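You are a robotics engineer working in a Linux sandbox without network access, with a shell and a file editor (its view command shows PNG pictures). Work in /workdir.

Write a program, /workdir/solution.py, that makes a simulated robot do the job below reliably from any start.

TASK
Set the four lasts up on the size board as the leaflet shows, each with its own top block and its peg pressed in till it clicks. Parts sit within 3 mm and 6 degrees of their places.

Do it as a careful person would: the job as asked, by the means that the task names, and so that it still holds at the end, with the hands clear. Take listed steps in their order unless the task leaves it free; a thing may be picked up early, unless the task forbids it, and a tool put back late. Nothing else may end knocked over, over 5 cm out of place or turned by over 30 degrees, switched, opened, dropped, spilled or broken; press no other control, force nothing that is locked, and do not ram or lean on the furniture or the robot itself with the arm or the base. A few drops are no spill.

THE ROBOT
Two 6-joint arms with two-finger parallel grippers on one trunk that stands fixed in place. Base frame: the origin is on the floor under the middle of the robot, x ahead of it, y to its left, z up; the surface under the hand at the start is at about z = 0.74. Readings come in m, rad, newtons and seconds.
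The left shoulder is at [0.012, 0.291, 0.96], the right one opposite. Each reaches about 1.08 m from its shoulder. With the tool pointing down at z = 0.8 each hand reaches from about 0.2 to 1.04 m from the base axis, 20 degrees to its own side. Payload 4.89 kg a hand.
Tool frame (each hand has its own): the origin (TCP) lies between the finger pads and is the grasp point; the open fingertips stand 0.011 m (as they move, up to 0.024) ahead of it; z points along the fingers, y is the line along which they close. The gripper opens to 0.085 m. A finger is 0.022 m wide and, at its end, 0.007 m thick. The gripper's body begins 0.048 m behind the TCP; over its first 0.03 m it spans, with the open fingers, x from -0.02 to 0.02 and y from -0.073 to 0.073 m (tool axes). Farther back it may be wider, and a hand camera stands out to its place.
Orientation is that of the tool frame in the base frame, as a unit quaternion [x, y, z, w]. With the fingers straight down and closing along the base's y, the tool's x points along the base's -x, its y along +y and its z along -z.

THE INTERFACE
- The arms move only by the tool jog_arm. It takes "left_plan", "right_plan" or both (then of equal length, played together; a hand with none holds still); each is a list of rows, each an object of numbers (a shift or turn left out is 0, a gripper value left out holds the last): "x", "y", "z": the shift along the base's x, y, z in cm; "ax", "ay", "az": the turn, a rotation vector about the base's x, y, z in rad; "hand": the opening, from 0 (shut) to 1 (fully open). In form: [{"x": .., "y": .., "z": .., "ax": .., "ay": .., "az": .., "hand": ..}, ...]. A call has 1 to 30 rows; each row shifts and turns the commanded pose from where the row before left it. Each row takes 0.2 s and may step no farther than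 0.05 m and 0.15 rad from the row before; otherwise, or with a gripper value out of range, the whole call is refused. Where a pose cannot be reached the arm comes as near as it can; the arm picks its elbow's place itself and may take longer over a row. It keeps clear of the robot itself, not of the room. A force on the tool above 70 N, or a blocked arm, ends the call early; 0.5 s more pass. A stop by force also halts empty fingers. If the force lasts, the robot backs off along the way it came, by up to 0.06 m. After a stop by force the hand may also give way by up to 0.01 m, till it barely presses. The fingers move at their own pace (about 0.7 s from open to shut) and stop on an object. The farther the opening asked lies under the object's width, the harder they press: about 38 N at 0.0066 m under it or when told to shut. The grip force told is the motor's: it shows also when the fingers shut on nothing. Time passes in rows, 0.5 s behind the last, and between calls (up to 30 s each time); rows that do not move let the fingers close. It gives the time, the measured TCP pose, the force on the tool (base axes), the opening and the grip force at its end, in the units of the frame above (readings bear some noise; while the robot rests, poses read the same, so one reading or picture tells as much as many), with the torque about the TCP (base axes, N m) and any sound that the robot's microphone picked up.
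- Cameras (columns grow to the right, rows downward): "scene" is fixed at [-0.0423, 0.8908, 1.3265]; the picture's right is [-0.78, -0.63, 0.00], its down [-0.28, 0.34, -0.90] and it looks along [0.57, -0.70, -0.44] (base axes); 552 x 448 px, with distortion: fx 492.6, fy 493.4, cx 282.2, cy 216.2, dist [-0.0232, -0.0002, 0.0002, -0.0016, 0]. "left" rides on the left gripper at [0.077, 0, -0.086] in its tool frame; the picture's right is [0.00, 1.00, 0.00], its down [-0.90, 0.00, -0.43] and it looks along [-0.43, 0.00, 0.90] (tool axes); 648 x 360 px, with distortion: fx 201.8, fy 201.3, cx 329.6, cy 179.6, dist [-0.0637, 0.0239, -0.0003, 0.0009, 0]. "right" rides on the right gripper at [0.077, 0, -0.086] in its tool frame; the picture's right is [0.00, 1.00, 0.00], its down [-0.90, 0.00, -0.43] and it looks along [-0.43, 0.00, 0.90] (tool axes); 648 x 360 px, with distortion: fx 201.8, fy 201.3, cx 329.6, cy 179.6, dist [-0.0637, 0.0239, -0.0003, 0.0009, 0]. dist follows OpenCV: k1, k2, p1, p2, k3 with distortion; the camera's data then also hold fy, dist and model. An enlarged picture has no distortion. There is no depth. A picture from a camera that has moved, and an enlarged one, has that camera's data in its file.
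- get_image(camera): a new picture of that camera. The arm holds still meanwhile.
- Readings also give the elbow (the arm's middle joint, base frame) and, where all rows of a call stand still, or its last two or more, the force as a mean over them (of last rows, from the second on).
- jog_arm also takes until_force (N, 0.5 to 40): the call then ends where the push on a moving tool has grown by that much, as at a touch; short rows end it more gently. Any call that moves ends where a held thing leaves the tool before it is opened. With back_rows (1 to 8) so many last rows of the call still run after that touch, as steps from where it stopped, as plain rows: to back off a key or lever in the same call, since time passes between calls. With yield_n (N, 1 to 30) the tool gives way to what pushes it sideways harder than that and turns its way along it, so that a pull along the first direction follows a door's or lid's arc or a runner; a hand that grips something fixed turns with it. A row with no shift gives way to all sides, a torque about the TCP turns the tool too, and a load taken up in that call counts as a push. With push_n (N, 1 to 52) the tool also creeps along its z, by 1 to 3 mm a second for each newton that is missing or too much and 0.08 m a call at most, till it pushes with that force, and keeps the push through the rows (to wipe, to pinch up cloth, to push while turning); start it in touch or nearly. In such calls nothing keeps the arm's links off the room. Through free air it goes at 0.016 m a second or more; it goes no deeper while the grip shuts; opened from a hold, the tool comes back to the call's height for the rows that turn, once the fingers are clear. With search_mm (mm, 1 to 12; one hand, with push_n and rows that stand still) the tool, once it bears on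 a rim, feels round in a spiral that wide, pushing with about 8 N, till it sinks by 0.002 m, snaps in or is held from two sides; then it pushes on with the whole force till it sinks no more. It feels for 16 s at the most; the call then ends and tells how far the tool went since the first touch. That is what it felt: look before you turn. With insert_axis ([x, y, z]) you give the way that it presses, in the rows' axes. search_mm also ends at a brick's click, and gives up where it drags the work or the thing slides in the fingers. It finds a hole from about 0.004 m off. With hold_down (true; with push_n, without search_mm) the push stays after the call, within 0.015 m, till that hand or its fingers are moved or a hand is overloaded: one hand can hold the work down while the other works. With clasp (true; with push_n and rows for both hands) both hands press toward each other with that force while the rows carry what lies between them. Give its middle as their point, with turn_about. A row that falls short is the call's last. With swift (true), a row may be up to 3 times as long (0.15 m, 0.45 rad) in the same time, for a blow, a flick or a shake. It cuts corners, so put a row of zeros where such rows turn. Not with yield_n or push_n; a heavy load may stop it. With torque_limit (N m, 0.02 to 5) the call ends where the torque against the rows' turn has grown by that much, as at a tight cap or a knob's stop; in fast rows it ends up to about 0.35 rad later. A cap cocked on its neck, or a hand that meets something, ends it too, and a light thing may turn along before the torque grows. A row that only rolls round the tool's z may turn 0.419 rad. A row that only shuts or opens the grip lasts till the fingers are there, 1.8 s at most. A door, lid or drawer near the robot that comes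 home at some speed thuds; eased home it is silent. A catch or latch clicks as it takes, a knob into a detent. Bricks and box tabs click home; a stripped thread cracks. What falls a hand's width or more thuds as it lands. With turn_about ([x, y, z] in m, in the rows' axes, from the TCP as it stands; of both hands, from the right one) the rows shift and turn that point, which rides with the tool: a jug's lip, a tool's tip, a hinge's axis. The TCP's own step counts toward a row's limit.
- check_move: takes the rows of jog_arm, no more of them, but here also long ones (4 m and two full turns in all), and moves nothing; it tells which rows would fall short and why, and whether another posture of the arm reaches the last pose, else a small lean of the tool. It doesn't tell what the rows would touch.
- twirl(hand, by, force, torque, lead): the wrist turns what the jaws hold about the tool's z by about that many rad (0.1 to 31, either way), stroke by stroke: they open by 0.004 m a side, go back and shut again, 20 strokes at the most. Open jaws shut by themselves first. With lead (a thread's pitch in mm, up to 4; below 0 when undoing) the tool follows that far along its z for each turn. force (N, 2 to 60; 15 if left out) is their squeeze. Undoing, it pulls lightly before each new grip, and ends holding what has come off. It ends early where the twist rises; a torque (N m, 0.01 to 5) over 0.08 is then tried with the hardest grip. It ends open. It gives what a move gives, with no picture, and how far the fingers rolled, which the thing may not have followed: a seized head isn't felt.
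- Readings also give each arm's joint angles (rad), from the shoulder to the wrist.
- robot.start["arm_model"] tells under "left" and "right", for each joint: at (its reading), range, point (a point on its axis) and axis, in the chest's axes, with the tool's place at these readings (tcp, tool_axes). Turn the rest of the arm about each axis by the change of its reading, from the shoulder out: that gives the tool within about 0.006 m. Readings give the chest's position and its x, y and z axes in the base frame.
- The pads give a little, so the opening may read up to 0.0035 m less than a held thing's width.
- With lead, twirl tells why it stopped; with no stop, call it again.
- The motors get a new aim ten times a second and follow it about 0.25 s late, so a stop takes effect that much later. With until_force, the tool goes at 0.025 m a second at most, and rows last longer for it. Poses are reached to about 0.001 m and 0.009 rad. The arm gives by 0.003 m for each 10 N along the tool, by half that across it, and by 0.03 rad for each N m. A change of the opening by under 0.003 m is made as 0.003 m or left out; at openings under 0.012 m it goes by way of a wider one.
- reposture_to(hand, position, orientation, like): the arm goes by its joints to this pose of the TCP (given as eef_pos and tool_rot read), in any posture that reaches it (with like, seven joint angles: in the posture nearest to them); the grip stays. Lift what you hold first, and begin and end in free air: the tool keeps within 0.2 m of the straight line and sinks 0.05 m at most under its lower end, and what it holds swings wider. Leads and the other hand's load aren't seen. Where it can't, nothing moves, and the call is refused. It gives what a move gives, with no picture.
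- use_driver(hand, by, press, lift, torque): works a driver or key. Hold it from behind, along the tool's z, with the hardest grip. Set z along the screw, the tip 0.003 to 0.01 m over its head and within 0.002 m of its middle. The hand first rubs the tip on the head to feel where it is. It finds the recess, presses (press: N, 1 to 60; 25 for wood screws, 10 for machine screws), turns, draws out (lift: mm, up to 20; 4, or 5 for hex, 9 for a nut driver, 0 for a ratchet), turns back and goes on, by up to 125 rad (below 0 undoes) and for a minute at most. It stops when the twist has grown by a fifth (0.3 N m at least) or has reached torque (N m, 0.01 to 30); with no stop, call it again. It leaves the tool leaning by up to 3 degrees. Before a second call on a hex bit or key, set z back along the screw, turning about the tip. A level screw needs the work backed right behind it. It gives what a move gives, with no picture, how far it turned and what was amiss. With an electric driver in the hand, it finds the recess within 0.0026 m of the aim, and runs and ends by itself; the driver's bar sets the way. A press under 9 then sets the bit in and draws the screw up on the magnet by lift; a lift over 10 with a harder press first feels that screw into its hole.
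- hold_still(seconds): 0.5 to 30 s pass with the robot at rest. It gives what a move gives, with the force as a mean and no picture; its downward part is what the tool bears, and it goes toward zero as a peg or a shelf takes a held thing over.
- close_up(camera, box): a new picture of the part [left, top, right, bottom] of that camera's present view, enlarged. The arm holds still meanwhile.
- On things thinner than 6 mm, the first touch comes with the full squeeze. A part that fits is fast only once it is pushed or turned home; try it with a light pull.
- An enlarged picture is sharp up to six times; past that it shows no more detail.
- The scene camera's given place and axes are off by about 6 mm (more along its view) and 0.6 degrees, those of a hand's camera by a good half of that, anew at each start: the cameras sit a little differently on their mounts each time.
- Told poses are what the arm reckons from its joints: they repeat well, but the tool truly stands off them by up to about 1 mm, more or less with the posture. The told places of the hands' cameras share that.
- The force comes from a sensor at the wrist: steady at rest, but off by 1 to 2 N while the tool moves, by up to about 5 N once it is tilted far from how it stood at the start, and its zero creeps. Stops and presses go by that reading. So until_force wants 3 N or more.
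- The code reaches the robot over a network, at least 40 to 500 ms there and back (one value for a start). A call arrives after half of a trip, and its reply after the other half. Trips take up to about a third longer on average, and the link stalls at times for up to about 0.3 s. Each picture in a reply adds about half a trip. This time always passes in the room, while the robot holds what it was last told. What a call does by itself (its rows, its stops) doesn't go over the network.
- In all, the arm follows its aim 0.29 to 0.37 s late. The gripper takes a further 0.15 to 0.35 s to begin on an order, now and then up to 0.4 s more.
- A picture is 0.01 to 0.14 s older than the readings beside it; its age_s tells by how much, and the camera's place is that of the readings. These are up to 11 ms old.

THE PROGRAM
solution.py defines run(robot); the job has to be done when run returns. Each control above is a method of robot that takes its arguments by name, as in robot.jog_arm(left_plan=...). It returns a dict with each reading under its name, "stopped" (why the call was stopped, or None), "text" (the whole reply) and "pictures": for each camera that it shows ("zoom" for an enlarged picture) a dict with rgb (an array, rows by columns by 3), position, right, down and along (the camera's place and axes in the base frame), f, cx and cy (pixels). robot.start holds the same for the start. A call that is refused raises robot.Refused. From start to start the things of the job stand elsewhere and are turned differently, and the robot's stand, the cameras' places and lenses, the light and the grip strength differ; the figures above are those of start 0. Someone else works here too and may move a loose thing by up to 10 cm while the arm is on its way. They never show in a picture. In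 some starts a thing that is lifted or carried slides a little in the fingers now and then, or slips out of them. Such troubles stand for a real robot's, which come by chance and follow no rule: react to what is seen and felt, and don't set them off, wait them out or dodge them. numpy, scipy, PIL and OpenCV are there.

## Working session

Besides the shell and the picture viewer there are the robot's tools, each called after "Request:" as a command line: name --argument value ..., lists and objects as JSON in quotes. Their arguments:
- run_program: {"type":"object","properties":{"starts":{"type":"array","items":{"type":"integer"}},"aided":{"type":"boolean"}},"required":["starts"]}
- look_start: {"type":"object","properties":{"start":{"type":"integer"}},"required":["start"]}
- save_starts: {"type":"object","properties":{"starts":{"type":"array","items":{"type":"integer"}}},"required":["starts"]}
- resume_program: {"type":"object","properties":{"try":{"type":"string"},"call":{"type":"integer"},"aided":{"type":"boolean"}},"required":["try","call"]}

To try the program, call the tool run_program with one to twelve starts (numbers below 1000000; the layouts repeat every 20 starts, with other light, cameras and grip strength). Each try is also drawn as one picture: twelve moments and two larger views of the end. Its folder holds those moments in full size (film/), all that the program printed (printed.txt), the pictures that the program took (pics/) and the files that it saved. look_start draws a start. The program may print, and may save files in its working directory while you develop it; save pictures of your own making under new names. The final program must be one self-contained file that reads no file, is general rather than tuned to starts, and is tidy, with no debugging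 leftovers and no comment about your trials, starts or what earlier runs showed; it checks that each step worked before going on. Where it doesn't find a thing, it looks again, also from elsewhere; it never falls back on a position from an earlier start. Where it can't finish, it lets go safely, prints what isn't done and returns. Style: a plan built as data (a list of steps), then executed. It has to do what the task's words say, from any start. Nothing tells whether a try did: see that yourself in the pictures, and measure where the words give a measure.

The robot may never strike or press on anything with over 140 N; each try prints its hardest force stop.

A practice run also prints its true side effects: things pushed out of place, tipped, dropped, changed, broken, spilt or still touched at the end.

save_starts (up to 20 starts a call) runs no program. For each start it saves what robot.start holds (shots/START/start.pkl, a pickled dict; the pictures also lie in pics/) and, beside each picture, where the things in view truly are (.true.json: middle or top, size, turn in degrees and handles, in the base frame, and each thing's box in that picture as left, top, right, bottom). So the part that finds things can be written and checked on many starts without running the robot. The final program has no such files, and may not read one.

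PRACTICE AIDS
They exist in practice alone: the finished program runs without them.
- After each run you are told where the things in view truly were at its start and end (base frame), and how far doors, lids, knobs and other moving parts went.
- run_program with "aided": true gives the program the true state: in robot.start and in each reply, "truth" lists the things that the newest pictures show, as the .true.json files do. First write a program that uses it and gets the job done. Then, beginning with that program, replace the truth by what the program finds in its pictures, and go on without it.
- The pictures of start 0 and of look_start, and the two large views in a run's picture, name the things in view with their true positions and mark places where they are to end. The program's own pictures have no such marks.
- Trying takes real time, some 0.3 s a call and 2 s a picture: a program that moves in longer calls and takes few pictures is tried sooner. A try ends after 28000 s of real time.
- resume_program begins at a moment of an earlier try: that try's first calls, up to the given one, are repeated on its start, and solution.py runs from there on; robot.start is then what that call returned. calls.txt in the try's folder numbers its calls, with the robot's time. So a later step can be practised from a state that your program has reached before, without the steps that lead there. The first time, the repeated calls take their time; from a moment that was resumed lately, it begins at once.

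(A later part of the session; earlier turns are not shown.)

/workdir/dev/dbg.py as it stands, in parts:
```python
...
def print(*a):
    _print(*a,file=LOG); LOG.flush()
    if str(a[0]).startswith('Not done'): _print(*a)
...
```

```bash
cd /workdir && cat > dev/odd.py <<'E'
import sys,glob,re
for d in sorted(sum((glob.glob(f'/workdir/runs/{a}*') for a in sys.argv[1:]),[])):
    print('#####',d.split('/')[-1]); head=None; push=[]; prev=None; rep=0
    for l in open(d+'/dbg.txt'):
        l=l.rstrip(); w=l.split(); odd=True
        if l.startswith('=='): head=l; odd=float(w[w.index('cost')+1])>4.5
        elif w[0]=='push': last=w[1]; odd=False
        elif w[0]=='SOUND' and 'snap' in l: push.append(locals().get('last')); odd=False
        elif w[0]=='feel': x=float(w[4]); odd=(w[1]=='put_in' and (x>(15 if 'peg' in head else 4.8) or (w[2]=='False' and 'peg' not in head))) or w[1] not in('put_in','press')
        elif len(w)>2 and w[1]=='hold':
            v=[abs(float(x)) for x in w[3:9]]; odd=max(v[:3])>2 or max(v[3:])>2.8 or float(w[2].split('/')[1])<0.66 or 'UNSEEN' in l
        elif len(w)>2 and w[1] in('confirm','take_aim'): v=[abs(float(x)) for x in w[5:8]]; odd=float(w[3])<0.66 or max(v)>2.3
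        elif len(w)>2 and w[1]=='seated': i=w.index('own'); odd='NO' in w or float(w[i+1])<0.66 or ('peg' not in l and max(abs(float(x)) for x in w[i+2:i+5])>2.1)
        elif l.startswith('Not done'): odd=False
        if odd:
            if head and head!=prev: print(head.replace('top block','block')); prev=head
            if l!=head: print(l[:150])
    print('   snaps at',*push)
E
python3 dev/odd.py 017 | uniq -c | cut -c6-
```

```text
 1 ##### 017_start44
 1 == white last left cost 2.1 tilt 15 cam h w 58 [0.68 0.45 0.76] t 85.6 call 40
 1   feel put_in False left 2.3 [ 0.  -0.1  2. ]
 1 == red block left cost 1.7 tilt 0 cam h w 30 [0.71 0.63 0.75] t 382.3 call 179
 1   #57 hold 0.64/0.64 0.1 0 -0.1 0 -0.1 0.1 open 32.0
 1 == red peg left cost 1.0 tilt 29 cam h w 16 [0.53 0.46 0.75] t 582.2 call 283
 1   feel put_in True left 27.6 [-2.3 -1.  -0.8]
 1    snaps at 38 38 22 30
 1 ##### 017_start46
 1 == white last left cost 3.5 tilt 0 cam t w 28 [0.59 0.38 0.76] t 87.5 call 36
 1   #19 hold 0.39/0.95 1.2 -0.1 2.5 -1.1 -11.6 0.7 open 28.1
 1 == blue last right cost 0.4 tilt 14 cam t w 54 [ 0.59 -0.26  0.76] t 133.1 call 55
 1   feel put_in False left 2.5 [0.1 2.6 3.5]
 1 == red last right cost 0.0 tilt 0 cam t w 46 [ 0.51 -0.45  0.76] t 222.6 call 96
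 1   feel put_in False left 2.9 [-1.3 -0.2  3.6]
 1 == red peg left cost 9.5 tilt 6 cam t w 15 [0.77 0.1  0.75] t 614.3 call 271
 1   feel put_down True left 14.6 [-0.3  0.5  1.7]
 1   #74 seated red peg NO base 0.90 own 0.12 -0.1 0 0 0 -0.1 0
 1   find red peg True [74, 75] ([0.769, 0.288, 0.748], 'up', array([-0.98, -0.13,  0.12]))
 1 == red peg left cost 0.7 tilt 39 cam h w 16 [0.77 0.29 0.75] t 668.5 call 291
 1   #84 seated red last NO base 0.97 own 0.87 0.1 0 0.9 0.2 2.2 -0.4
 1   #85 seated red last NO base 0.95 own 0.77 0.2 0 1 0 1.8 -0.7
 1 Setback: the red last is out of its place
 1   #87 seated red last NO base 0.98 own 0.86 0.5 -0.8 0.2 -0.9 2.2 0
 1   find red last True [87, 88] ([0.616, 0.121, 0.768], 'up', array([-0.04, -0.02,  1.  ]))
 1    snaps at 22 30 30 30
 1 ##### 017_start50
 1 == white last left cost 0.0 tilt 0 cam t w 58 [0.51 0.34 0.76] t 76.8 call 36
 1   feel put_in False left 2.6 [0.  0.4 1.8]
 1 == blue last right cost 0.4 tilt 15 cam t w 54 [ 0.87 -0.24  0.76] t 116.0 call 56
 1   #22 confirm last 0.07 1.00 -0.5 -4.5 0 0 0 9
 1 Setback: the blue last is not where it was
 1   find blue last True [23, 24] ([0.912, -0.18, 0.76], 'up', array([0., 0., 1.]))
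 1 == yellow last left cost 1.7 tilt 0 cam h w 50 [0.94 0.46 0.76] t 177.1 call 87
 1   STOP stopped in row 5 (left hand): the held thing left the tool; the commanded pose is now the  [0.94 0.46 0.84] t 200.7
 1 Setback: the left hand did not get where it was sent (stopped in row 5 (left hand): the held thing left the tool; the commanded pose is now the measur
 1   #31 seated yellow last NO base 0.94 own 0.21 0.3 12.6 -0.2 0 -0.2 -19.2
 1   find yellow last True [31, 32] ([0.943, 0.459, 0.759], 'up', array([0., 0., 1.]))
 1 == yellow last left cost 1.7 tilt 0 cam h w 50 [0.94 0.46 0.76] t 212.1 call 102
 1   STOP stopped in row 5 (left hand): the held thing left the tool; the commanded pose is now the  [0.94 0.46 0.84] t 228.5
 1 Setback: the left hand did not get where it was sent (stopped in row 5 (left hand): the held thing left the tool; the commanded pose is now the measur
 1   #34 seated yellow last NO base 0.92 own 0.21 -4 11.8 0 0.4 -1.7 -16.7
 1   find yellow last True [34, 35] ([0.938, 0.454, 0.759], 'up', array([0., 0., 1.]))
 1 == yellow last left cost 1.6 tilt 0 cam h w 50 [0.94 0.45 0.76] t 239.7 call 117
 1   feel put_in False left 2.7 [-0.8 -0.4  3.3]
 1 == red last left cost 2.4 tilt 0 cam h w 46 [ 0.71 -0.21  0.76] t 271.1 call 136
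10 Setback: there is no free way for the left hand
 1    snaps at
 1 ##### 017_start55
 1 == blue last right cost 2.1 tilt 14 cam h w 54 [ 0.72 -0.2   0.76] t 119.2 call 56
 1   #22 confirm last 0.09 1.00 -6.6 -0.2 0 0 0 -0.2
 1 Setback: the blue last is not where it was
 1   #23 seated blue last NO base 0.98 own 0.06 0.2 -1.9 0.4 -0.1 0 10.1
 1   find blue last True [23, 24] ([0.809, -0.199, 0.76], 'up', array([0., 0., 1.]))
 1 == blue last right cost 2.1 tilt 14 cam h w 54 [ 0.81 -0.2   0.76] t 147.3 call 68
 1   feel put_in False left 2.5 [-1.1  0.3  2.6]
 1 == red last right cost 0.7 tilt 0 cam h w 46 [ 0.55 -0.32  0.76] t 207.9 call 103
 1   feel put_in False left 2.0 [ 0.2 -0.4  2.9]
 1 == red block left cost 2.1 tilt 0 cam h w 30 [0.67 0.27 0.75] t 350.8 call 176
 1   #58 hold 0.61/0.61 0 0 -0.1 -0.1 0 0 open 31.7
 1 == red peg left cost 0.7 tilt 39 cam h w 16 [0.85 0.31 0.75] t 538.0 call 277
 1   #82 seated yellow peg True base 0.88 own 0.65 1 0.5 -4.2 -0.1 0.2 0
 1   #83 seated red peg True base 0.84 own 0.62 -0.2 0.3 -9.7 0.5 0 0
 1    snaps at 30 30 30 30
```

```bash
cd /workdir && wc -l src/*.py && cat src/a_head.py src/e_arm.py src/f_things.py
```

```text
   84 src/a_head.py
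   91 src/b1_shape.py
   27 src/b2_table.py
  123 src/b3_parts.py
   44 src/b4_hand.py
  145 src/c_view.py
  148 src/d_fit.py
  157 src/e_arm.py
   69 src/f_things.py
  153 src/g_parts.py
   94 src/h_plan.py
  199 src/i_scene.py
  232 src/j_job.py
 1566 total
"""Sets four shoe lasts up on the size board: lasts into their pockets, top blocks onto
the lasts, pegs through the blocks till they click.

Things are found by fitting their shapes to the edges in the hand cameras' pictures.
Lengths are in metres unless a name or comment says mm; a pose is a 4 x 4 matrix.
"""
import functools
import itertools
import operator
from collections import Counter, namedtuple

import cv2
import numpy as np
from scipy.spatial import ConvexHull, cKDTree
from scipy.spatial.transform import Rotation

MM = 0.001
TABLE = 0.74
COLOURS = ("white", "blue", "yellow", "red")
HANDS = ("left", "right")
X, Y, Z = np.eye(3)


# ---------------------------------------------------------------- poses

def turn(vector):
    return Rotation.from_rotvec(vector).as_matrix()


def rotvec(matrix):
    return Rotation.from_matrix(matrix[:3, :3]).as_rotvec()


def frame(position=(0, 0, 0), rotation=np.eye(3)):
    pose = np.eye(4)
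    pose[:3, :3], pose[:3, 3] = rotation, position
    return pose


def inverse(pose):
    return frame(-pose[:3, :3].T @ pose[:3, 3], pose[:3, :3].T)


def place(pose, points):
    return np.asarray(points) @ pose[:3, :3].T + pose[:3, 3]


def shifted(pose, offset):
    return frame(offset) @ pose


def turned(pose, vector, about):
    return frame(about, turn(vector)) @ frame(-np.asarray(about)) @ pose


def difference(start, end):
    """The shift and the turn from one pose to another, in the base frame."""
    return np.r_[end[:3, 3] - start[:3, 3], rotvec(end[:3, :3] @ start[:3, :3].T)]


def unit(vector):
    return vector / np.maximum(np.linalg.norm(vector, axis=-1, keepdims=True), 1e-12)


def wrap(angle):
    return (angle + np.pi) % (2 * np.pi) - np.pi


def angle_between(a, b):
    return float(np.arccos(np.clip(unit(a) @ unit(b), -1, 1)))


def swing(a, b):
    """The shortest turn that takes direction a to direction b."""
    axis = np.cross(a, b)
    if np.linalg.norm(axis) < 1e-9:
        axis = np.cross(a, X if abs(a[0]) < 0.9 else Y)
    return turn(unit(axis) * angle_between(a, b))


def heading(vector):
    return float(np.arctan2(vector[1], vector[0]))


# ---------------------------------------------------------------- one arm

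class Setback(Exception):
    """Something did not go as planned; the step is to be looked at and tried again."""


ROLL_LIMIT, STRETCH_LIMIT = 2.9, 0.985
ROW_SHIFT, ROW_TURN, MOST_ROWS = 0.045, 0.14, 30
TOUCH = 6    # newtons


class Arm:
    """An arm with its hand and hand camera: where it is, what it can reach, and its plain moves."""

    def __init__(self, robot, side):
        self.robot, self.side, self.outward = robot, side, 1 if side == "left" else -1
        model = robot.start["arm_model"][side]
        joints, across = np.add(model["point"], robot.start["chest position"]), np.array(model["axis"][1])
        self.base, self.offset = joints[0], (joints[6] - joints[0]) @ across
        self.span = np.linalg.norm(np.cross(np.diff(joints[[1, 3, 4]], axis=0), across), axis=1).sum()
        self.wrist_link = abs((joints[6] - joints[5]) @ model["axis"][5])
        self.tool_link = abs(np.subtract(model["tcp"], model["point"][5]) @ model["axis"][6])
        self.clicks = 0    # how many have been heard during its moves
        self.note(robot.start)
        self.wide = View(robot.start["pictures"][side])
        self.lens_readings = [inverse(self.pose) @ self.wide.told]
        self.mount, self.balance = np.eye(4), colour_balance(self.wide)
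        self.load = self.hold = None    # the part in the hand, and its pose in the tool frame

    def note(self, reply):
        self.reply = reply
        self.pose = frame(reply[self.side + "_eef_pos"], Rotation.from_quat(reply[self.side + "_tool_rot"]).as_matrix())
        self.opening = max(reply[self.side + "_opening"], 0)
        self.force = np.array(reply.get(self.side + "_mean force", reply[self.side + "_contact_force"]))
        self.clicks += any(word in reply["text"].partition("heard:")[2] for word in ("snap", "click"))

    # reach

    def wrist(self, position, axis):
        """The wrist's centre, the direction of the link that leads to it, and the elbow's axis."""
        centre = position - self.tool_link * axis
        out = (centre - self.base)[:2]
        azimuth = heading(out) - np.arcsin(np.clip(self.offset / np.linalg.norm(out), -1, 1))
        across = np.array([-np.sin(azimuth), np.cos(azimuth), 0])
        return centre, unit(np.cross(axis, across)), across

    def wrist_corners(self, pose):
        centre, ahead, across = self.wrist(pose[:3, 3], pose[:3, 2])
        return centre - self.wrist_link * ahead - np.outer([0, 0.5, 1], self.offset * across)

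    def roll(self, pose):
        ahead = self.wrist(pose[:3, 3], pose[:3, 2])[1]
        return np.arctan2(-ahead @ pose[:3, 1], -ahead @ pose[:3, 0])

    def rolled(self, position, axis, roll):
        ahead = self.wrist(position, axis)[1]
        x = -np.cos(roll) * ahead - np.sin(roll) * np.cross(ahead, axis)
        return frame(position, np.stack([x, np.cross(axis, x), axis], axis=1))

    def stretch(self, pose):
        return np.linalg.norm(self.wrist_corners(pose)[-1] - self.base) / self.span

    def reaches(self, pose):
        return 0.25 < self.stretch(pose) < STRETCH_LIMIT and abs(self.roll(pose)) < ROLL_LIMIT and pose[2, 2] < -0.4

    def body(self, pose, opening):
        """Points on the hand and the wrist."""
        return np.vstack([place(pose, hand_points(round(opening, 3))), *(self.wrist_corners(pose)[:, None] + WRIST_BALL)])

    def bulk(self, pose, opening):
        """Points on the hand, the wrist and what the hand holds."""
        body = self.body(pose, opening)
        return np.vstack([body, place(pose @ self.hold, self.load.shape.skin)]) if self.load else body

    def line(self, start, end, shift=ROW_SHIFT):
        """Poses from start (left out) to end, a row apart, with the wrist rolling within its range."""
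        rolls, count = (self.roll(start), self.roll(end)), 0
        while True:
            count += 1 + count // 6
            poses = [self.rolled(start[:3, 3] * (1 - part) + end[:3, 3] * part,
                                 unit(start[:3, 2] * (1 - part) + end[:3, 2] * part),
                                 rolls[0] * (1 - part) + rolls[1] * part) for part in np.linspace(0, 1, count + 1)]
            steps = np.array([difference(a, b) for a, b in zip(poses, poses[1:])])
            if np.all(np.linalg.norm(steps.reshape(-1, 2, 3), axis=2) <= (shift, ROW_TURN)):
                return poses[1:]

    # moves

    def jog(self, rows, **options):
        """Plays the rows; tells whether something stopped the hand."""
        for first in range(0, len(rows), MOST_ROWS):
            self.note(self.robot.jog_arm(**{self.side + "_plan": rows[first:first + MOST_ROWS]}, **options))
            if self.reply["stopped"]:
                return True
        return False

    def rows(self, poses):
        steps = [difference(a, b) * (100, 100, 100, 1, 1, 1) for a, b in zip([self.pose] + poses, poses)]
        return [dict(zip(("x", "y", "z", "ax", "ay", "az"), step.tolist())) for step in steps]

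    def go(self, *waypoints, shift=ROW_SHIFT):
        """Through free air by way of the waypoints, resting for a row at each."""
        poses = []
        for start, end in zip((self.pose,) + waypoints, waypoints):
            poses += self.line(start, end, shift) + [end]
        for _ in range(2):
            if self.jog(self.rows(poses)):
                break
            miss = difference(self.pose, waypoints[-1])
            if np.linalg.norm(miss[:3]) < 2.5 * MM and np.linalg.norm(miss[3:]) < 0.025:
                self.pose = waypoints[-1]    # a small step is made more exactly than it is read
                return
            if np.linalg.norm(miss[:3]) > 0.03:
                break
            poses = self.line(self.pose, waypoints[-1], shift)
        raise Setback(f"the {self.side} hand did not get where it was sent ({self.reply['stopped']})")

    def feel_down(self, depth, force=TOUCH, shift=5 * MM):
        """Slowly straight down; tells whether the hand touched something on the way."""
        count = int(np.ceil(depth / shift))
        return self.jog(count * [{"z": -100 * depth / count}], until_force=force)

    def rise(self, height):
        self.go(shifted(self.pose, height * Z), shift=0.02)

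    def open_to(self, opening):
        self.jog([{"hand": float(np.clip(opening / FULL_OPENING, 0, 1))}])

    # camera

    @property
    def lens(self):
        """The camera's told pose in the tool frame, as the mean of the readings."""
        readings = np.array(self.lens_readings)
        return frame(readings[:, :3, 3].mean(axis=0), Rotation.from_matrix(readings[:, :3, :3]).mean().as_matrix())

    def viewpoint(self, target, distance, bearing, lean=0.0):
        """The pose that shows the target clear of the fingers; the camera is on the side opposite to bearing."""
        tool = frame(rotation=turn(bearing * Z) @ turn(-lean * Y) @ DOWN)
        camera = tool @ self.lens
        return shifted(tool, target - camera[:3, 3] - distance * camera[:3, :3] @ unit(np.array([0, -0.3, 1])))

    def picture(self, points):
        """An enlarged picture of the part of the view that holds the points."""
        self.wide.pose = self.pose @ self.lens @ self.mount
        pixels = np.clip(self.wide.project(points), 0, self.wide.size)
        low, high = pixels.min(axis=0), pixels.max(axis=0)
        half = self.wide.size * np.clip(((high - low) / self.wide.size).max(), 1 / 6, 1) / 2
        middle = np.clip((low + high) / 2, half, self.wide.size - half)
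        reply = self.robot.close_up(camera=self.side, box=np.r_[middle - half, middle + half].round(1).tolist())
        view = View(reply["pictures"]["zoom"], self.mount, self.balance)
        self.lens_readings.append(inverse(self.pose) @ view.told)
        self.pose = view.tool = view.told @ inverse(self.lens)
        view.fingers = finger_boxes(self.opening)
        return view


# ---------------------------------------------------------------- the things on the table

SURE, FAIR = 0.65, 0.5    # scores of a fit


def lying(shape, down):
    """The pose in which the shape rests on z = 0, with the given side of it as near down as it will stay."""
    facets = ConvexHull(shape.points).equations
    facets = facets[facets[:, :3] @ unit(np.array(down, float)) > 0.8]
    facet = facets[np.argmax(facets[:, :3] @ shape.centre + facets[:, 3])]
    return frame(-facet[3] * Z, swing(facet[:3], -Z))


class Thing:
    """Something on the table, and where it is believed to be (pose; None while that is unknown).

    paint: the colour by which it is spotted. rests: the ways it stands on z = 0 as a rule; falls: other ways.
    """

    def __init__(self, name, shape, paint, rests=(np.eye(4),), falls=()):
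        self.name, self.shape, self.paint, self.rests, self.falls = name, shape, paint, list(rests), list(falls)
        self.seated_shape = shape    # the lines that show on it once it is in its place
        self.pose = self.last_seen = None
        self.fitted = False

    @property
    def points(self):
        return place(self.pose, self.shape.points)

    @property
    def centre(self):
        return place(self.pose, self.shape.centre)

    def surroundings(self, margin):
        """Points that frame it in a picture."""
        return (self.points[::7, None] + margin * np.vstack([np.eye(3), -np.eye(3)])).reshape(-1, 3)

    def lose(self, where):
        self.pose, self.last_seen, self.fitted = None, where, False

    def gap(self, pose, other):
        """How far apart two poses of it are, at the worst point."""
        return np.linalg.norm(place(pose, self.shape.points) - place(other, self.shape.points), axis=1).max()

    def refit(self, pose, views, others, twists=ON_TABLE, reach=None, shape=None):
        """The best fit near a pose, in those of the views that show it; shape: only some of its lines."""
        points = place(pose, self.shape.skin[::10])
        views = [view for view in views if view.shows(view.project(points)).mean() > 0.2]
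        if not views:
            return Fit(pose, 0.0, 0.0)
        reach = reach or max(self.shape.radius / 6, 5 * MM)
        return fit(shape or self.shape, pose, views, twists, np.geomspace(reach, 1.2 * MM, 7), others)

    def search(self, views, others, rests, allowed, twists=ON_TABLE, paints=()):
        """The best fit anywhere in the views; allowed tells which poses can be."""
        seeds = [seed for view, rest, paint in itertools.product(views, rests, (self.paint, *paints))
                 for seed in guesses(view, self.shape, paint, rest, others)]
        tried, best = [], Fit(None, 0.0, 0.0)
        for _, pose in sorted(seeds, key=lambda seed: -seed[0]):
            if len(tried) >= 6 + 4 * len(rests) or best.score > 0.85:
                break
            if allowed(pose) and all(self.gap(pose, other) > self.shape.radius / 4 for other in tried):
                tried.append(pose)
                found = self.refit(pose, views, others, twists)
                if found.score > best.score and found.seen > 0.35:
                    best = found
        return best
```

```bash
cd /workdir && cat src/g_parts.py src/h_plan.py
```

```text
# ---------------------------------------------------------------- the parts, and how each kind is handled

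# held: the tool's pose in the part's frame once the fingers are shut; onto: the same as they come down
Grip = namedtuple("Grip", "held onto width cost")
LEANS = np.radians([0, 15, -15, 30, -30, 45, -45, 58, -58])


def pinches(spot, across, down, bite, width, lean):
    """The two tool poses that pinch a spot. The fingers close along across, lean from down about that
    line, and reach down by bite past the spot."""
    along = turn(lean * across) @ down
    sine, cosine = abs(np.sin(lean)), np.cos(lean)
    chord = min(bite / max(sine, 1e-6), 2 * PAD_HALF_WIDTH) / cosine
    ahead = np.sign(lean) * np.cross(across, down)
    tip = (spot + (bite - PAD_HALF_WIDTH * sine) * down
           + (bite * sine / cosine - chord / 2 + PAD_HALF_WIDTH * cosine) * ahead)
    return [frame(tip - fingertip(width) * along, np.stack([np.cross(y, along), y, along], axis=1))
            for y in (across, -across)]


def on_table(shape, tilt):
    """The pose in which the shape, so tilted, touches z = 0."""
    return frame(-(shape.points @ turn(tilt)[2]).min() * Z, turn(tilt))


class Part(Thing):
    """A thing to be fitted to another (base); seat is its place in that one's frame, and target holds
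    the lines on that one by which it is aimed.

    STATIONS: where it pauses on its way in, from the place of release. AIMS: the offsets of one try after
    another. SHORT: how far above the place of release it may come to a stop. PLAY: the twists by which it
    may lie off its seat, and LEEWAY the shift and the tilt up to which it then counts as seated.
    """

    def __init__(self, name, colour, shape, base, seat, rests, falls):
        super().__init__(name, shape, colour, rests, falls)
        self.colour, self.scale, self.base, self.seat, self.target = colour, SCALE[colour], base, seat, base.shape

    @property
    def home(self):
        """Its place, by that of the board."""
        return (self.base.home if isinstance(self.base, Part) else self.base.pose) @ self.seat

    def goals(self):
        """Its poses of release with their costs, as the planning takes them."""
        return [(self.home @ inverse(self.seat) @ pose, 0) for pose in self.releases()]

    def releases(self):
        """The poses at which the hand may let go of it, in the base's frame."""
        return [self.seat]

    def places(self):
        """The poses at which it may then come to rest."""
        return [self.seat]

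    def stopovers(self):
        """The poses at which it may be let go on z = 0 to be gripped anew, with the cost of each."""
        return [(on_table(self.shape, 0 * X), 0)] + [(on_table(self.shape, 0.45 * axis), 3) for axis in (X, -X, Y, -Y)]


class Last(Part):
    """It is aimed a little ahead: its toe is rounded below, while its heel would catch on the pocket's rim."""
    STATIONS = MM * np.array([(0, 0, 25), (0, 0, 12), (0, 0, 10)])
    AIMS = MM * np.array([(0.8, 0, 0), (1.8, 0, 0), (1.3, 1, 0), (1.3, -1, 0)])
    SHORT, PLAY, LEEWAY = 2.2 * MM, freedom((0.01, 0.01, MM), (0.02, 0.02, 0.2)), (2.8 * MM, 0.02)

    def __init__(self, colour, board):
        shape = last_shape(colour)
        super().__init__(f"{colour} last", colour, shape, board, pocket_pose(colour), [frame()],
                         [lying(shape, down) for down in (Y, -Y)])

    def grips(self, pose):
        """Best by the waist, where it balances; else by the neck above the heel, across or lengthwise."""
        scale, wall = self.scale, self.scale * LAST_SECTIONS[NOTCH_BACK, 0]
        ways = [((wall + 24 * MM, scale * 2.7 * MM, 15 * MM), Y, 6 * MM, scale * 58 * MM, LEANS[LEANS >= 0], 0),
                ((wall - 12 * MM, scale * MM, scale * 60 * MM), Y, scale * 13 * MM, scale * 28 * MM, LEANS, 1.5 + 2 * scale ** 6),
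                (scale * MM * np.array([-65, 1, 58]), X, scale * 13 * MM, scale * 55 * MM, LEANS, 7)]
        return [Grip(tool, tool, width, extra + 6 * lean ** 2 + 0.7 * (tool[0, 0] < -0.1))
                for spot, across, bite, width, leans, extra in ways for lean in leans
                for tool in pinches(np.array(spot), across, -Z, bite, width, lean)]


class Block(Part):
    """It is brought back against the last's neck, which gives way and guides it down."""
    STATIONS = MM * np.array([(3, 0, 52), (4, 0, 21), (0, 0, 20)])
    AIMS = MM * np.array([(-1.6, 0, 0), (-2.6, 0, 0), (-2, 1, 0), (-2, -1, 0)])
    SHORT, PLAY, LEEWAY = 3 * MM, freedom((3 * MM, 3 * MM, 0), (0, 0, 0.02)), (2.8 * MM, 0.02)

    def __init__(self, colour, last):
        shape, top, self.hole = block_shapes(colour)
        super().__init__(f"{colour} top block", colour, shape, last, frame(), [lying(shape, -Z)],
                         [lying(shape, down) for down in (Y, -Y, -X, X + Z)])
        self.seated_shape = top

    def grips(self, pose):
        """Across the ridge, ahead of the back face, if need be with the hand askew; or by the end faces."""
        scale, (back, _, foot), (front, *_) = self.scale, self.shape.points.min(axis=0), self.shape.points.max(axis=0)
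        grips, width = [], scale * 38 * MM
        for lean, ahead in itertools.product(LEANS, MM * np.array([0, 3, 6])):
            spot = np.array([ahead - 16.5 * MM, scale * 2.6 * MM, scale * 52 * MM])
            for tool, skew in itertools.product(pinches(spot, Y, -Z, scale * 8 * MM, width, lean), (0, 0.17, -0.17)):
                grips.append(Grip(tool, turned(tool, skew * X, spot), width,
                                  10 * lean ** 2 + 200 * ahead + 15 * abs(skew) + 0.5 * (tool[0, 0] < 0)))
        spot = np.array([(back + front) / 2, scale * 1.6 * MM, foot + 9 * MM])
        return grips + [Grip(tool, tool, front - back, 2 + 3 * lean ** 2) for lean in LEANS
                        for tool in pinches(spot, X, -Z, 6.5 * MM, front - back, lean)]


class Peg(Part):
    ENTRY = 24 * MM    # how deep the hand puts it in before letting go
    STATIONS = np.outer(ENTRY + MM * np.array([18, 7, 5]), Z)
    AIMS = MM * np.array([(0, 0, 0), (0, 0, 0), (1, 1, 0), (-1, -1, 0), (1, -1, 0), (-1, 1, 0)])
    SHORT, PLAY, LEEWAY = 12 * MM, freedom((MM, MM, 4 * MM), (0.02, 0.02, 0)), (7 * MM, 0.12)

    def __init__(self, colour, block):
        shape, self.length = peg_shape(colour), shaft_length(colour)
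        super().__init__(f"{colour} peg", colour, shape, block, frame(SCALE[colour] * (PEG_HOLE + LAST_TOP * Z)),
                         [lying(shape, X), frame((HOLDER_FLOOR + self.length) * Z)], [on_table(shape, 0.9 * Y)])
        self.target, self.clicked = block.hole, False

    def lose(self, where):
        super().lose(where)
        self.clicked = False

    def gap(self, pose, other):
        axis = np.outer([HEAD_LENGTH, -self.length], Z)
        return np.linalg.norm(place(pose, axis) - place(other, axis), axis=1).max()

    def releases(self):
        return [self.seat @ frame((self.length - self.ENTRY) * Z, turn(spin * Z)) for spin in np.radians(range(0, 360, 20))]

    def places(self):
        return [shifted(self.seat, height * Z) for height in np.arange(0, self.length - 0.01, 7 * MM)]

    def stopovers(self):
        return [(self.rests[0], 0), (on_table(self.shape, 1.1 * Y), 3), (on_table(self.shape, 0.6 * Y), 6)]

    def grips(self, pose):
        """By the head, so that the camera sees the shaft; a lying peg with a lean, to stand it up.
        Where there is no room for that, by the shaft or by the head's two faces."""
        head, width, down = HEAD_LENGTH / 2 * Z, 2 * HEAD_RADIUS, -pose[2, :3]
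        if abs(down[2]) > 0.7:
            ways = [(head, turn(spin * Z) @ Y, -Z, 6.3 * MM, width, lean, 2 * lean ** 2)
                    for spin in np.radians(range(0, 180, 30)) for lean in LEANS[:5]]
        else:
            across = unit(np.cross(down, Z))
            ways = [(head, across, down, 6.3 * MM, width, lean, 0) for lean in np.radians([0, 20, 30, 40, 50, -20, -30, -40, -50])]
            ways += [(-14 * MM * Z, across, down, 3.5 * MM, 2 * SHAFT_RADIUS, lean, 8) for lean in LEANS[:5]]
            for lean, offset in itertools.product(LEANS[:5], MM * np.array([0, 5, -5])):
                slant = turn(lean * Z) @ np.cross(Z, across)
                ways.append((head - 6 * MM * slant + offset * np.cross(slant, Z), Z, slant, 2.3 * MM, HEAD_LENGTH, 0, 8 + 100 * abs(offset)))
        return [Grip(tool, tool, width, cost + 15 * max(0.4 - angle_between(head - place(tool, CAMERA_PLACE), -Z), 0))
                for *way, width, lean, cost in ways for tool in pinches(*way, width, lean)]
# ---------------------------------------------------------------- choosing grips and routes

Pick = namedtuple("Pick", "cost arm grip opening")
Move = namedtuple("Move", "cost pick release")    # release: the part's pose as the hand lets go
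cost_of = operator.attrgetter("cost")
HOVER, CRUISE, RELEASE_GAP = 0.07, TABLE + 0.125, 10 * MM


class Relief:
    """The heights of the things and the wall as seen from above, widened by three margins."""
    LOW, HIGH, CELL = np.array([0.1, -0.9]), np.array([1.3, 0.9]), 1.5 * MM
    MARGINS = (1, 3, 8)    # cells

    def __init__(self, board, things):
        heights = np.zeros(self.cells(self.HIGH)[::-1] + 1, np.float32)
        for thing in things:
            corners = thing.points[thing.shape.faces[thing.shape.normals @ thing.pose[2, :3] > 0]]
            corners = corners[np.argsort(corners[:, :, 2].max(axis=1))]
            layer = np.zeros_like(heights)
            for cells, top in zip(self.cells(corners), corners[:, :, 2].max(axis=1)):
                cv2.fillConvexPoly(layer, cells, float(top))
            heights = np.maximum(heights, layer)
        cv2.fillConvexPoly(heights, self.cells(place(board.pose, rectangle(TABLE_HIGH[0], 2, -1, 1))), 2.0)
        self.layers = [np.maximum(cv2.dilate(heights, cv2.getStructuringElement(cv2.MORPH_ELLIPSE, (2 * k + 1,) * 2))
                                  + (k - 1) * self.CELL, TABLE) for k in self.MARGINS]

    def cells(self, points):
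        return np.int32(np.rint((np.clip(points[..., :2], self.LOW, self.HIGH) - self.LOW) / self.CELL))

    def room(self, points):
        """How many of the margins the points keep, there and all the way up; 0 where they touch."""
        column, row = self.cells(points).T
        return sum(np.all(points[:, 2] > layer[row, column]) for layer in self.layers)


def strain(arm, pose, opening, relief):
    """The cost of coming down to a pose from above; infinite where that can't be done."""
    above, tilt = shifted(pose, (HOVER + 0.03) * Z), angle_between(pose[:3, 2], -Z)
    if not (arm.reaches(pose) and arm.reaches(above)):
        return np.inf
    return ((np.inf, 3, 1, 0)[relief.room(arm.body(pose, opening))] + 2 * tilt ** 3
            + 15 * max(arm.stretch(above) - 0.9, 0) + 2 * max(abs(arm.roll(pose)) - 2.5, 0)
            + 2 * max(-arm.outward * pose[1, 3], 0))


def picks(arms, part, pose, relief):
    """The ways to take a part that lies at a pose, the best first."""
    found = []
    for arm, grip in itertools.product(arms, part.grips(pose)):
        cost, opening = min((strain(arm, pose @ grip.onto, grip.width + spare, relief) + extra, grip.width + spare)
                            for spare, extra in ((18 * MM, 0), (12 * MM, 0.5), (7 * MM, 1.5)))
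        if cost < np.inf:
            found.append(Pick(grip.cost + cost, arm, grip, opening))
    return sorted(found, key=cost_of)


def best_move(choices, releases, relief):
    """The best pair of a pick and a release (pose, extra cost); its cost is infinite if there is none."""
    best = Move(np.inf, None, None)
    for pick, (release, extra) in itertools.product(choices, releases):
        if pick.cost + extra < best.cost:
            cost = pick.cost + extra + max(strain(pick.arm, release @ pick.grip.held, pick.grip.width + gap, relief)
                                           for gap in (0, RELEASE_GAP))
            best = min(best, Move(cost, pick, release), key=cost_of)
    return best


def free_spots(board, part, near, relief):
    """Places on the table with room for the part whichever way it points, the nearest first."""
    grid = place(board.pose, [(x, y, 0) for x in np.arange(-0.15, 0.3, 0.05) for y in np.arange(-0.5, 0.51, 0.05)])
    disc = np.vstack([circle(MM * Z, radius, 40) for radius in np.linspace(0, part.shape.radius + 0.03, 8)])
    spots = []
    for spot in sorted(grid, key=lambda spot: np.linalg.norm(spot - near)):
        if relief.room(spot + disc) == 3 and all(np.linalg.norm(spot - other) > 0.07 for other in spots):
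            spots.append(spot)
    return spots


def stopover_move(arms, choices, part, near, board, relief):
    """The best move to a free place on the table from where one more move would seat the part."""
    best, seats = Move(np.inf, None, None), part.goals()
    stopovers = part.stopovers()
    for count, spot in enumerate(free_spots(board, part, near, relief)[:8]):
        if count >= 2 and best.pick:
            break
        for yaw in np.radians(range(0, 360, 45)):
            there = frame(spot, turn(yaw * Z)) @ frame(-place(stopovers[0][0], part.shape.centre) * (1, 1, 0))
            first = best_move(choices, [(there @ pose, cost) for pose, cost in stopovers], relief)
            if first.cost < best.cost:
                second = best_move(picks(arms, part, there @ stopovers[0][0], relief), seats, relief)
                best = min(best, first._replace(cost=first.cost + min(second.cost, 50)), key=cost_of)
    return best
```

```bash
cd /workdir && cat src/i_scene.py
```

```text
# ---------------------------------------------------------------- the workplace: getting about and finding things

BOARD_VIEWS = ((-2.3, 0.33, 0.25), (-0.8, 0.24, 0), (0.8, 0.33, 0.25), (2.3, 0.24, 0))    # roll, distance, lean
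SURVEY = ((0.39, 0.3), (0.17, 0.14), (-0.05, 0.14))    # x in the board's frame, lean


def area(middle, depth, width):
    return np.r_[middle[:2], TABLE] + rectangle(-depth / 2, depth / 2, -width / 2, width / 2)


class Workplace:
    """The arms, the things, and what is known of where they are."""

    def __init__(self, robot):
        self.arms = [Arm(robot, side) for side in HANDS]
        self.board = Thing("board", board_shape(), "wood")
        self.leaflet = Thing("leaflet", leaflet_shape(), "paper")
        self.holders = [Thing("peg holder", holder_shape(), "wood") for _ in HANDS]
        self.lasts = [Last(colour, self.board) for colour in COLOURS]
        self.blocks = [Block(last.colour, last) for last in self.lasts]
        self.pegs = [Peg(block.colour, block) for block in self.blocks]
        self.parts = self.lasts + self.blocks + self.pegs
        self.loose = self.lasts + self.holders + self.blocks + self.pegs
        self.stock_taken = False

    def known(self, *without):
        return [thing for thing in [self.board, self.leaflet] + self.loose if thing.pose is not None and thing not in without]

    def relief(self, *without):
        return Relief(self.board, self.known(*without))

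    def nearer_arm(self, point):
        return self.arms[int(point[1] < 0)]

    # getting about

    def park(self, arm):
        goal = frame((0.33, 0.55 * arm.outward, 1.08), DOWN)
        if self.board.pose is None:
            arm.go(goal)
        elif np.linalg.norm(difference(arm.pose, goal)) > 0.03:
            arm.go(*self.route(arm, goal, arm.opening), goal)

    def make_way_for(self, arm):
        self.park(self.arms[arm is self.arms[0]])

    def route(self, arm, goal, opening):
        """Waypoints over the things, from straight above the hand to straight above the goal."""
        relief = self.relief(arm.load)

        def raised(pose, height):
            return shifted(pose, max(height - arm.bulk(pose, opening)[:, 2].min(), 0) * Z)

        def drawn_back(pose):
            return shifted(pose, min(self.board.pose[0, 3] + 0.12 - pose[0, 3], 0) * X)

        for least, height, detour in itertools.product((3, 1), (CRUISE, CRUISE + 0.04, CRUISE + 0.17), (False, True)):
            start, end = raised(arm.pose, height), raised(goal, height)
            route = [start, drawn_back(start), drawn_back(end), end] if detour else [start, end]
            poses = [pose for a, b in zip(route, route[1:]) for pose in arm.line(a, b, 0.02)]
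            if all(arm.stretch(pose) < STRETCH_LIMIT and relief.room(arm.bulk(pose, opening)) >= least for pose in poses):
                return route
        raise Setback(f"there is no free way for the {arm.side} hand")

    def travel(self, arm, goal, opening=None):
        """Up, over the things and down to the goal; the fingers take the opening on the way."""
        self.make_way_for(arm)
        route = self.route(arm, goal, max(arm.opening, opening or 0))
        if opening is not None and abs(opening - arm.opening) > 2 * MM:
            arm.go(route[0])
            arm.open_to(opening)
        arm.go(*route, goal)

    def look_from_afar(self, arm, target, distance, bearing, lean, points):
        """A picture of the points from a viewpoint, drawn back as far as the arm and the things demand."""
        pose, relief = arm.viewpoint(target, distance, bearing, lean), self.relief()
        for _ in range(30):
            if arm.reaches(pose) and relief.room(arm.body(pose, FULL_OPENING)) == 3:
                break
            pose = shifted(pose, 0.01 * unit((arm.base - pose[:3, 3]) * (1, 1, 0)))
        self.travel(arm, pose, FULL_OPENING)
        return arm.picture(points)

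    def look_round(self, point, size, rolls):
        """Pictures of a place from several sides."""
        arm = self.nearer_arm(point)
        aim, facing = np.r_[point[:2], TABLE], heading(arm.wrist(point, -Z)[1])
        return [self.look_from_afar(arm, aim, 0.25 + size / 4, facing + roll, 0.2, area(aim, size, size)) for roll in rolls]

    def survey(self, arm, skew=0.0):
        """Pictures of the arm's side of the table."""
        aims = [(place(self.board.pose, (x, 0.38 * arm.outward, 0)), lean) for x, lean in SURVEY]
        return [self.look_from_afar(arm, aim, 0.43, skew * arm.outward, lean, area(aim, 0.34, 0.6)) for aim, lean in aims]

    # finding things

    def find_board(self, arm):
        """Finds the board, and from views of it how the arm's camera sits on its mount."""
        self.make_way_for(arm)
        for offset in (0 * X, -0.1 * X, 0.06 * X, 0.2 * Y, -0.2 * Y):
            aim = np.array([0.62, 0, TABLE]) + offset
            arm.go(arm.viewpoint(aim, 0.46, 0, 0.14))
            view = arm.picture(area(aim, 0.7, 1.2))
            arm.balance = view.balance = colour_balance(view)
            found = self.board.search([view], (), [frame(TABLE * Z)], lambda pose: True)
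            if found.score > 0.25:
                self.board.pose = found.pose
                facing = heading(arm.wrist(self.board.centre, -Z)[1])
                views = [self.look_from_afar(arm, self.board.centre, distance, facing + roll, lean, self.board.points)
                         for roll, distance, lean in BOARD_VIEWS]
                found, mount = calibrate(self.board.shape, found.pose, views)
                if found.score > 0.8:
                    self.board.pose, self.board.fitted, arm.mount = found.pose, True, mount
                    return
        raise Setback("the board is not to be seen")

    def find_leaflet(self, arm):
        for offset in (0, 0.15, -0.15):
            aim = place(self.board.pose, (0.42, offset, 0.1))
            if self.find(self.leaflet, [self.look_from_afar(arm, aim, 0.5, 0, 0.9, area(aim, 0.6, 1.2))]):
                return
        raise Setback("the leaflet is not to be seen")

    def find(self, thing, views, fallen=False):
        """Searches the views for a thing, and tells whether it was there. One that has fallen may lie any way."""
        def allowed(pose):
            middle = place(pose, thing.shape.centre)
            local = place(inverse(self.board.pose), middle)[:2]
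            return (np.all((TABLE_LOW < local) & (local < TABLE_HIGH))
                    and all(np.linalg.norm(twin.centre - middle) > 0.04 for twin in others if twin.name == thing.name))

        others = self.known(thing)
        found = thing.search(views, others, [shifted(rest, TABLE * Z) for rest in thing.rests], allowed)
        if fallen and found.score < 0.8:
            rests = [shifted(rest, (TABLE + level) * Z) for level in (0, 0.013, 0.035) for rest in thing.rests[:1] + thing.falls]
            askew = thing.search(views, others, rests, allowed, ANY_WAY, {"green"} & set(thing.shape.paints))
            if askew.score > found.score + 0.06:
                found = askew
        if found.score > FAIR:
            thing.pose = found.pose
        return found.score > FAIR

    def review(self, views):
        """Checks that the loose things which the views show are where they are believed to be."""
        for thing in self.loose:
            if thing.pose is not None and not thing.fitted:
                found = thing.refit(thing.pose, views, self.known(thing), reach=4 * MM)
                if found.seen > 0.8 and found.score < 0.4:
                    self.find(thing, views)

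    def seated(self, part, views):
        """Tells whether the views show a part in its place, and notes its pose if they do."""
        base, others = part.base, self.known(part, part.base)
        if not base.fitted:
            return False
        cover = Thing(part.name, part.shape, part.paint)
        cover.pose = base.pose @ part.seat
        sighted = base.refit(base.pose, views, others + [cover], NEARLY_THERE, 3.5 * MM, base.seated_shape)
        best = FAIR
        for pose in part.places():
            seat = (sighted.pose if sighted.score > FAIR else base.pose) @ pose
            found = part.refit(seat, views, others + [base], part.PLAY, 3.5 * MM, part.seated_shape)
            centre = place(seat, part.shape.centre)
            shift, twist = place(found.pose, part.shape.centre) - centre, difference(seat, found.pose)[3:]
            if found.score > best and np.all(np.less([np.linalg.norm(shift), np.linalg.norm(twist[:2])], part.LEEWAY)):
                best, part.pose, part.fitted = found.score, shifted(turned(seat, twist[2] * Z, centre), shift * (1, 1, 0)), True
        return best > FAIR

    def locate(self, part):
        """Finds a part whose place isn't known: about where it was last seen, then all over the table."""
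        def searches():
            if part.last_seen is not None:
                yield self.look_round(part.last_seen, 0.4, (-0.9, 0.9))
                yield self.look_round(part.last_seen, 0.6, (2.2, 0, -2.2))
            for skew in (0, -0.9):
                yield self.survey(self.arms[0], skew) + self.survey(self.arms[1], skew)
                yield self.look_round(self.board.centre, 0.6, (1.6 + skew, -1.6 + skew))

        for views in searches():
            if self.seated(part, views) or self.find(part, views, fallen=True):
                return self.review(views)
        raise Setback(f"the {part.name} is not to be found")

    def take_stock(self):
        """Calibrates the cameras and finds everything."""
        views = []
        for arm in self.arms:
            self.find_board(arm)
            if self.leaflet.pose is None:
                self.find_leaflet(arm)
            views += self.survey(arm)
        for thing in self.loose:
            self.find(thing, views)
        self.stock_taken = True
        for part in self.parts:
            if part.pose is None:
                self.locate(part)
```

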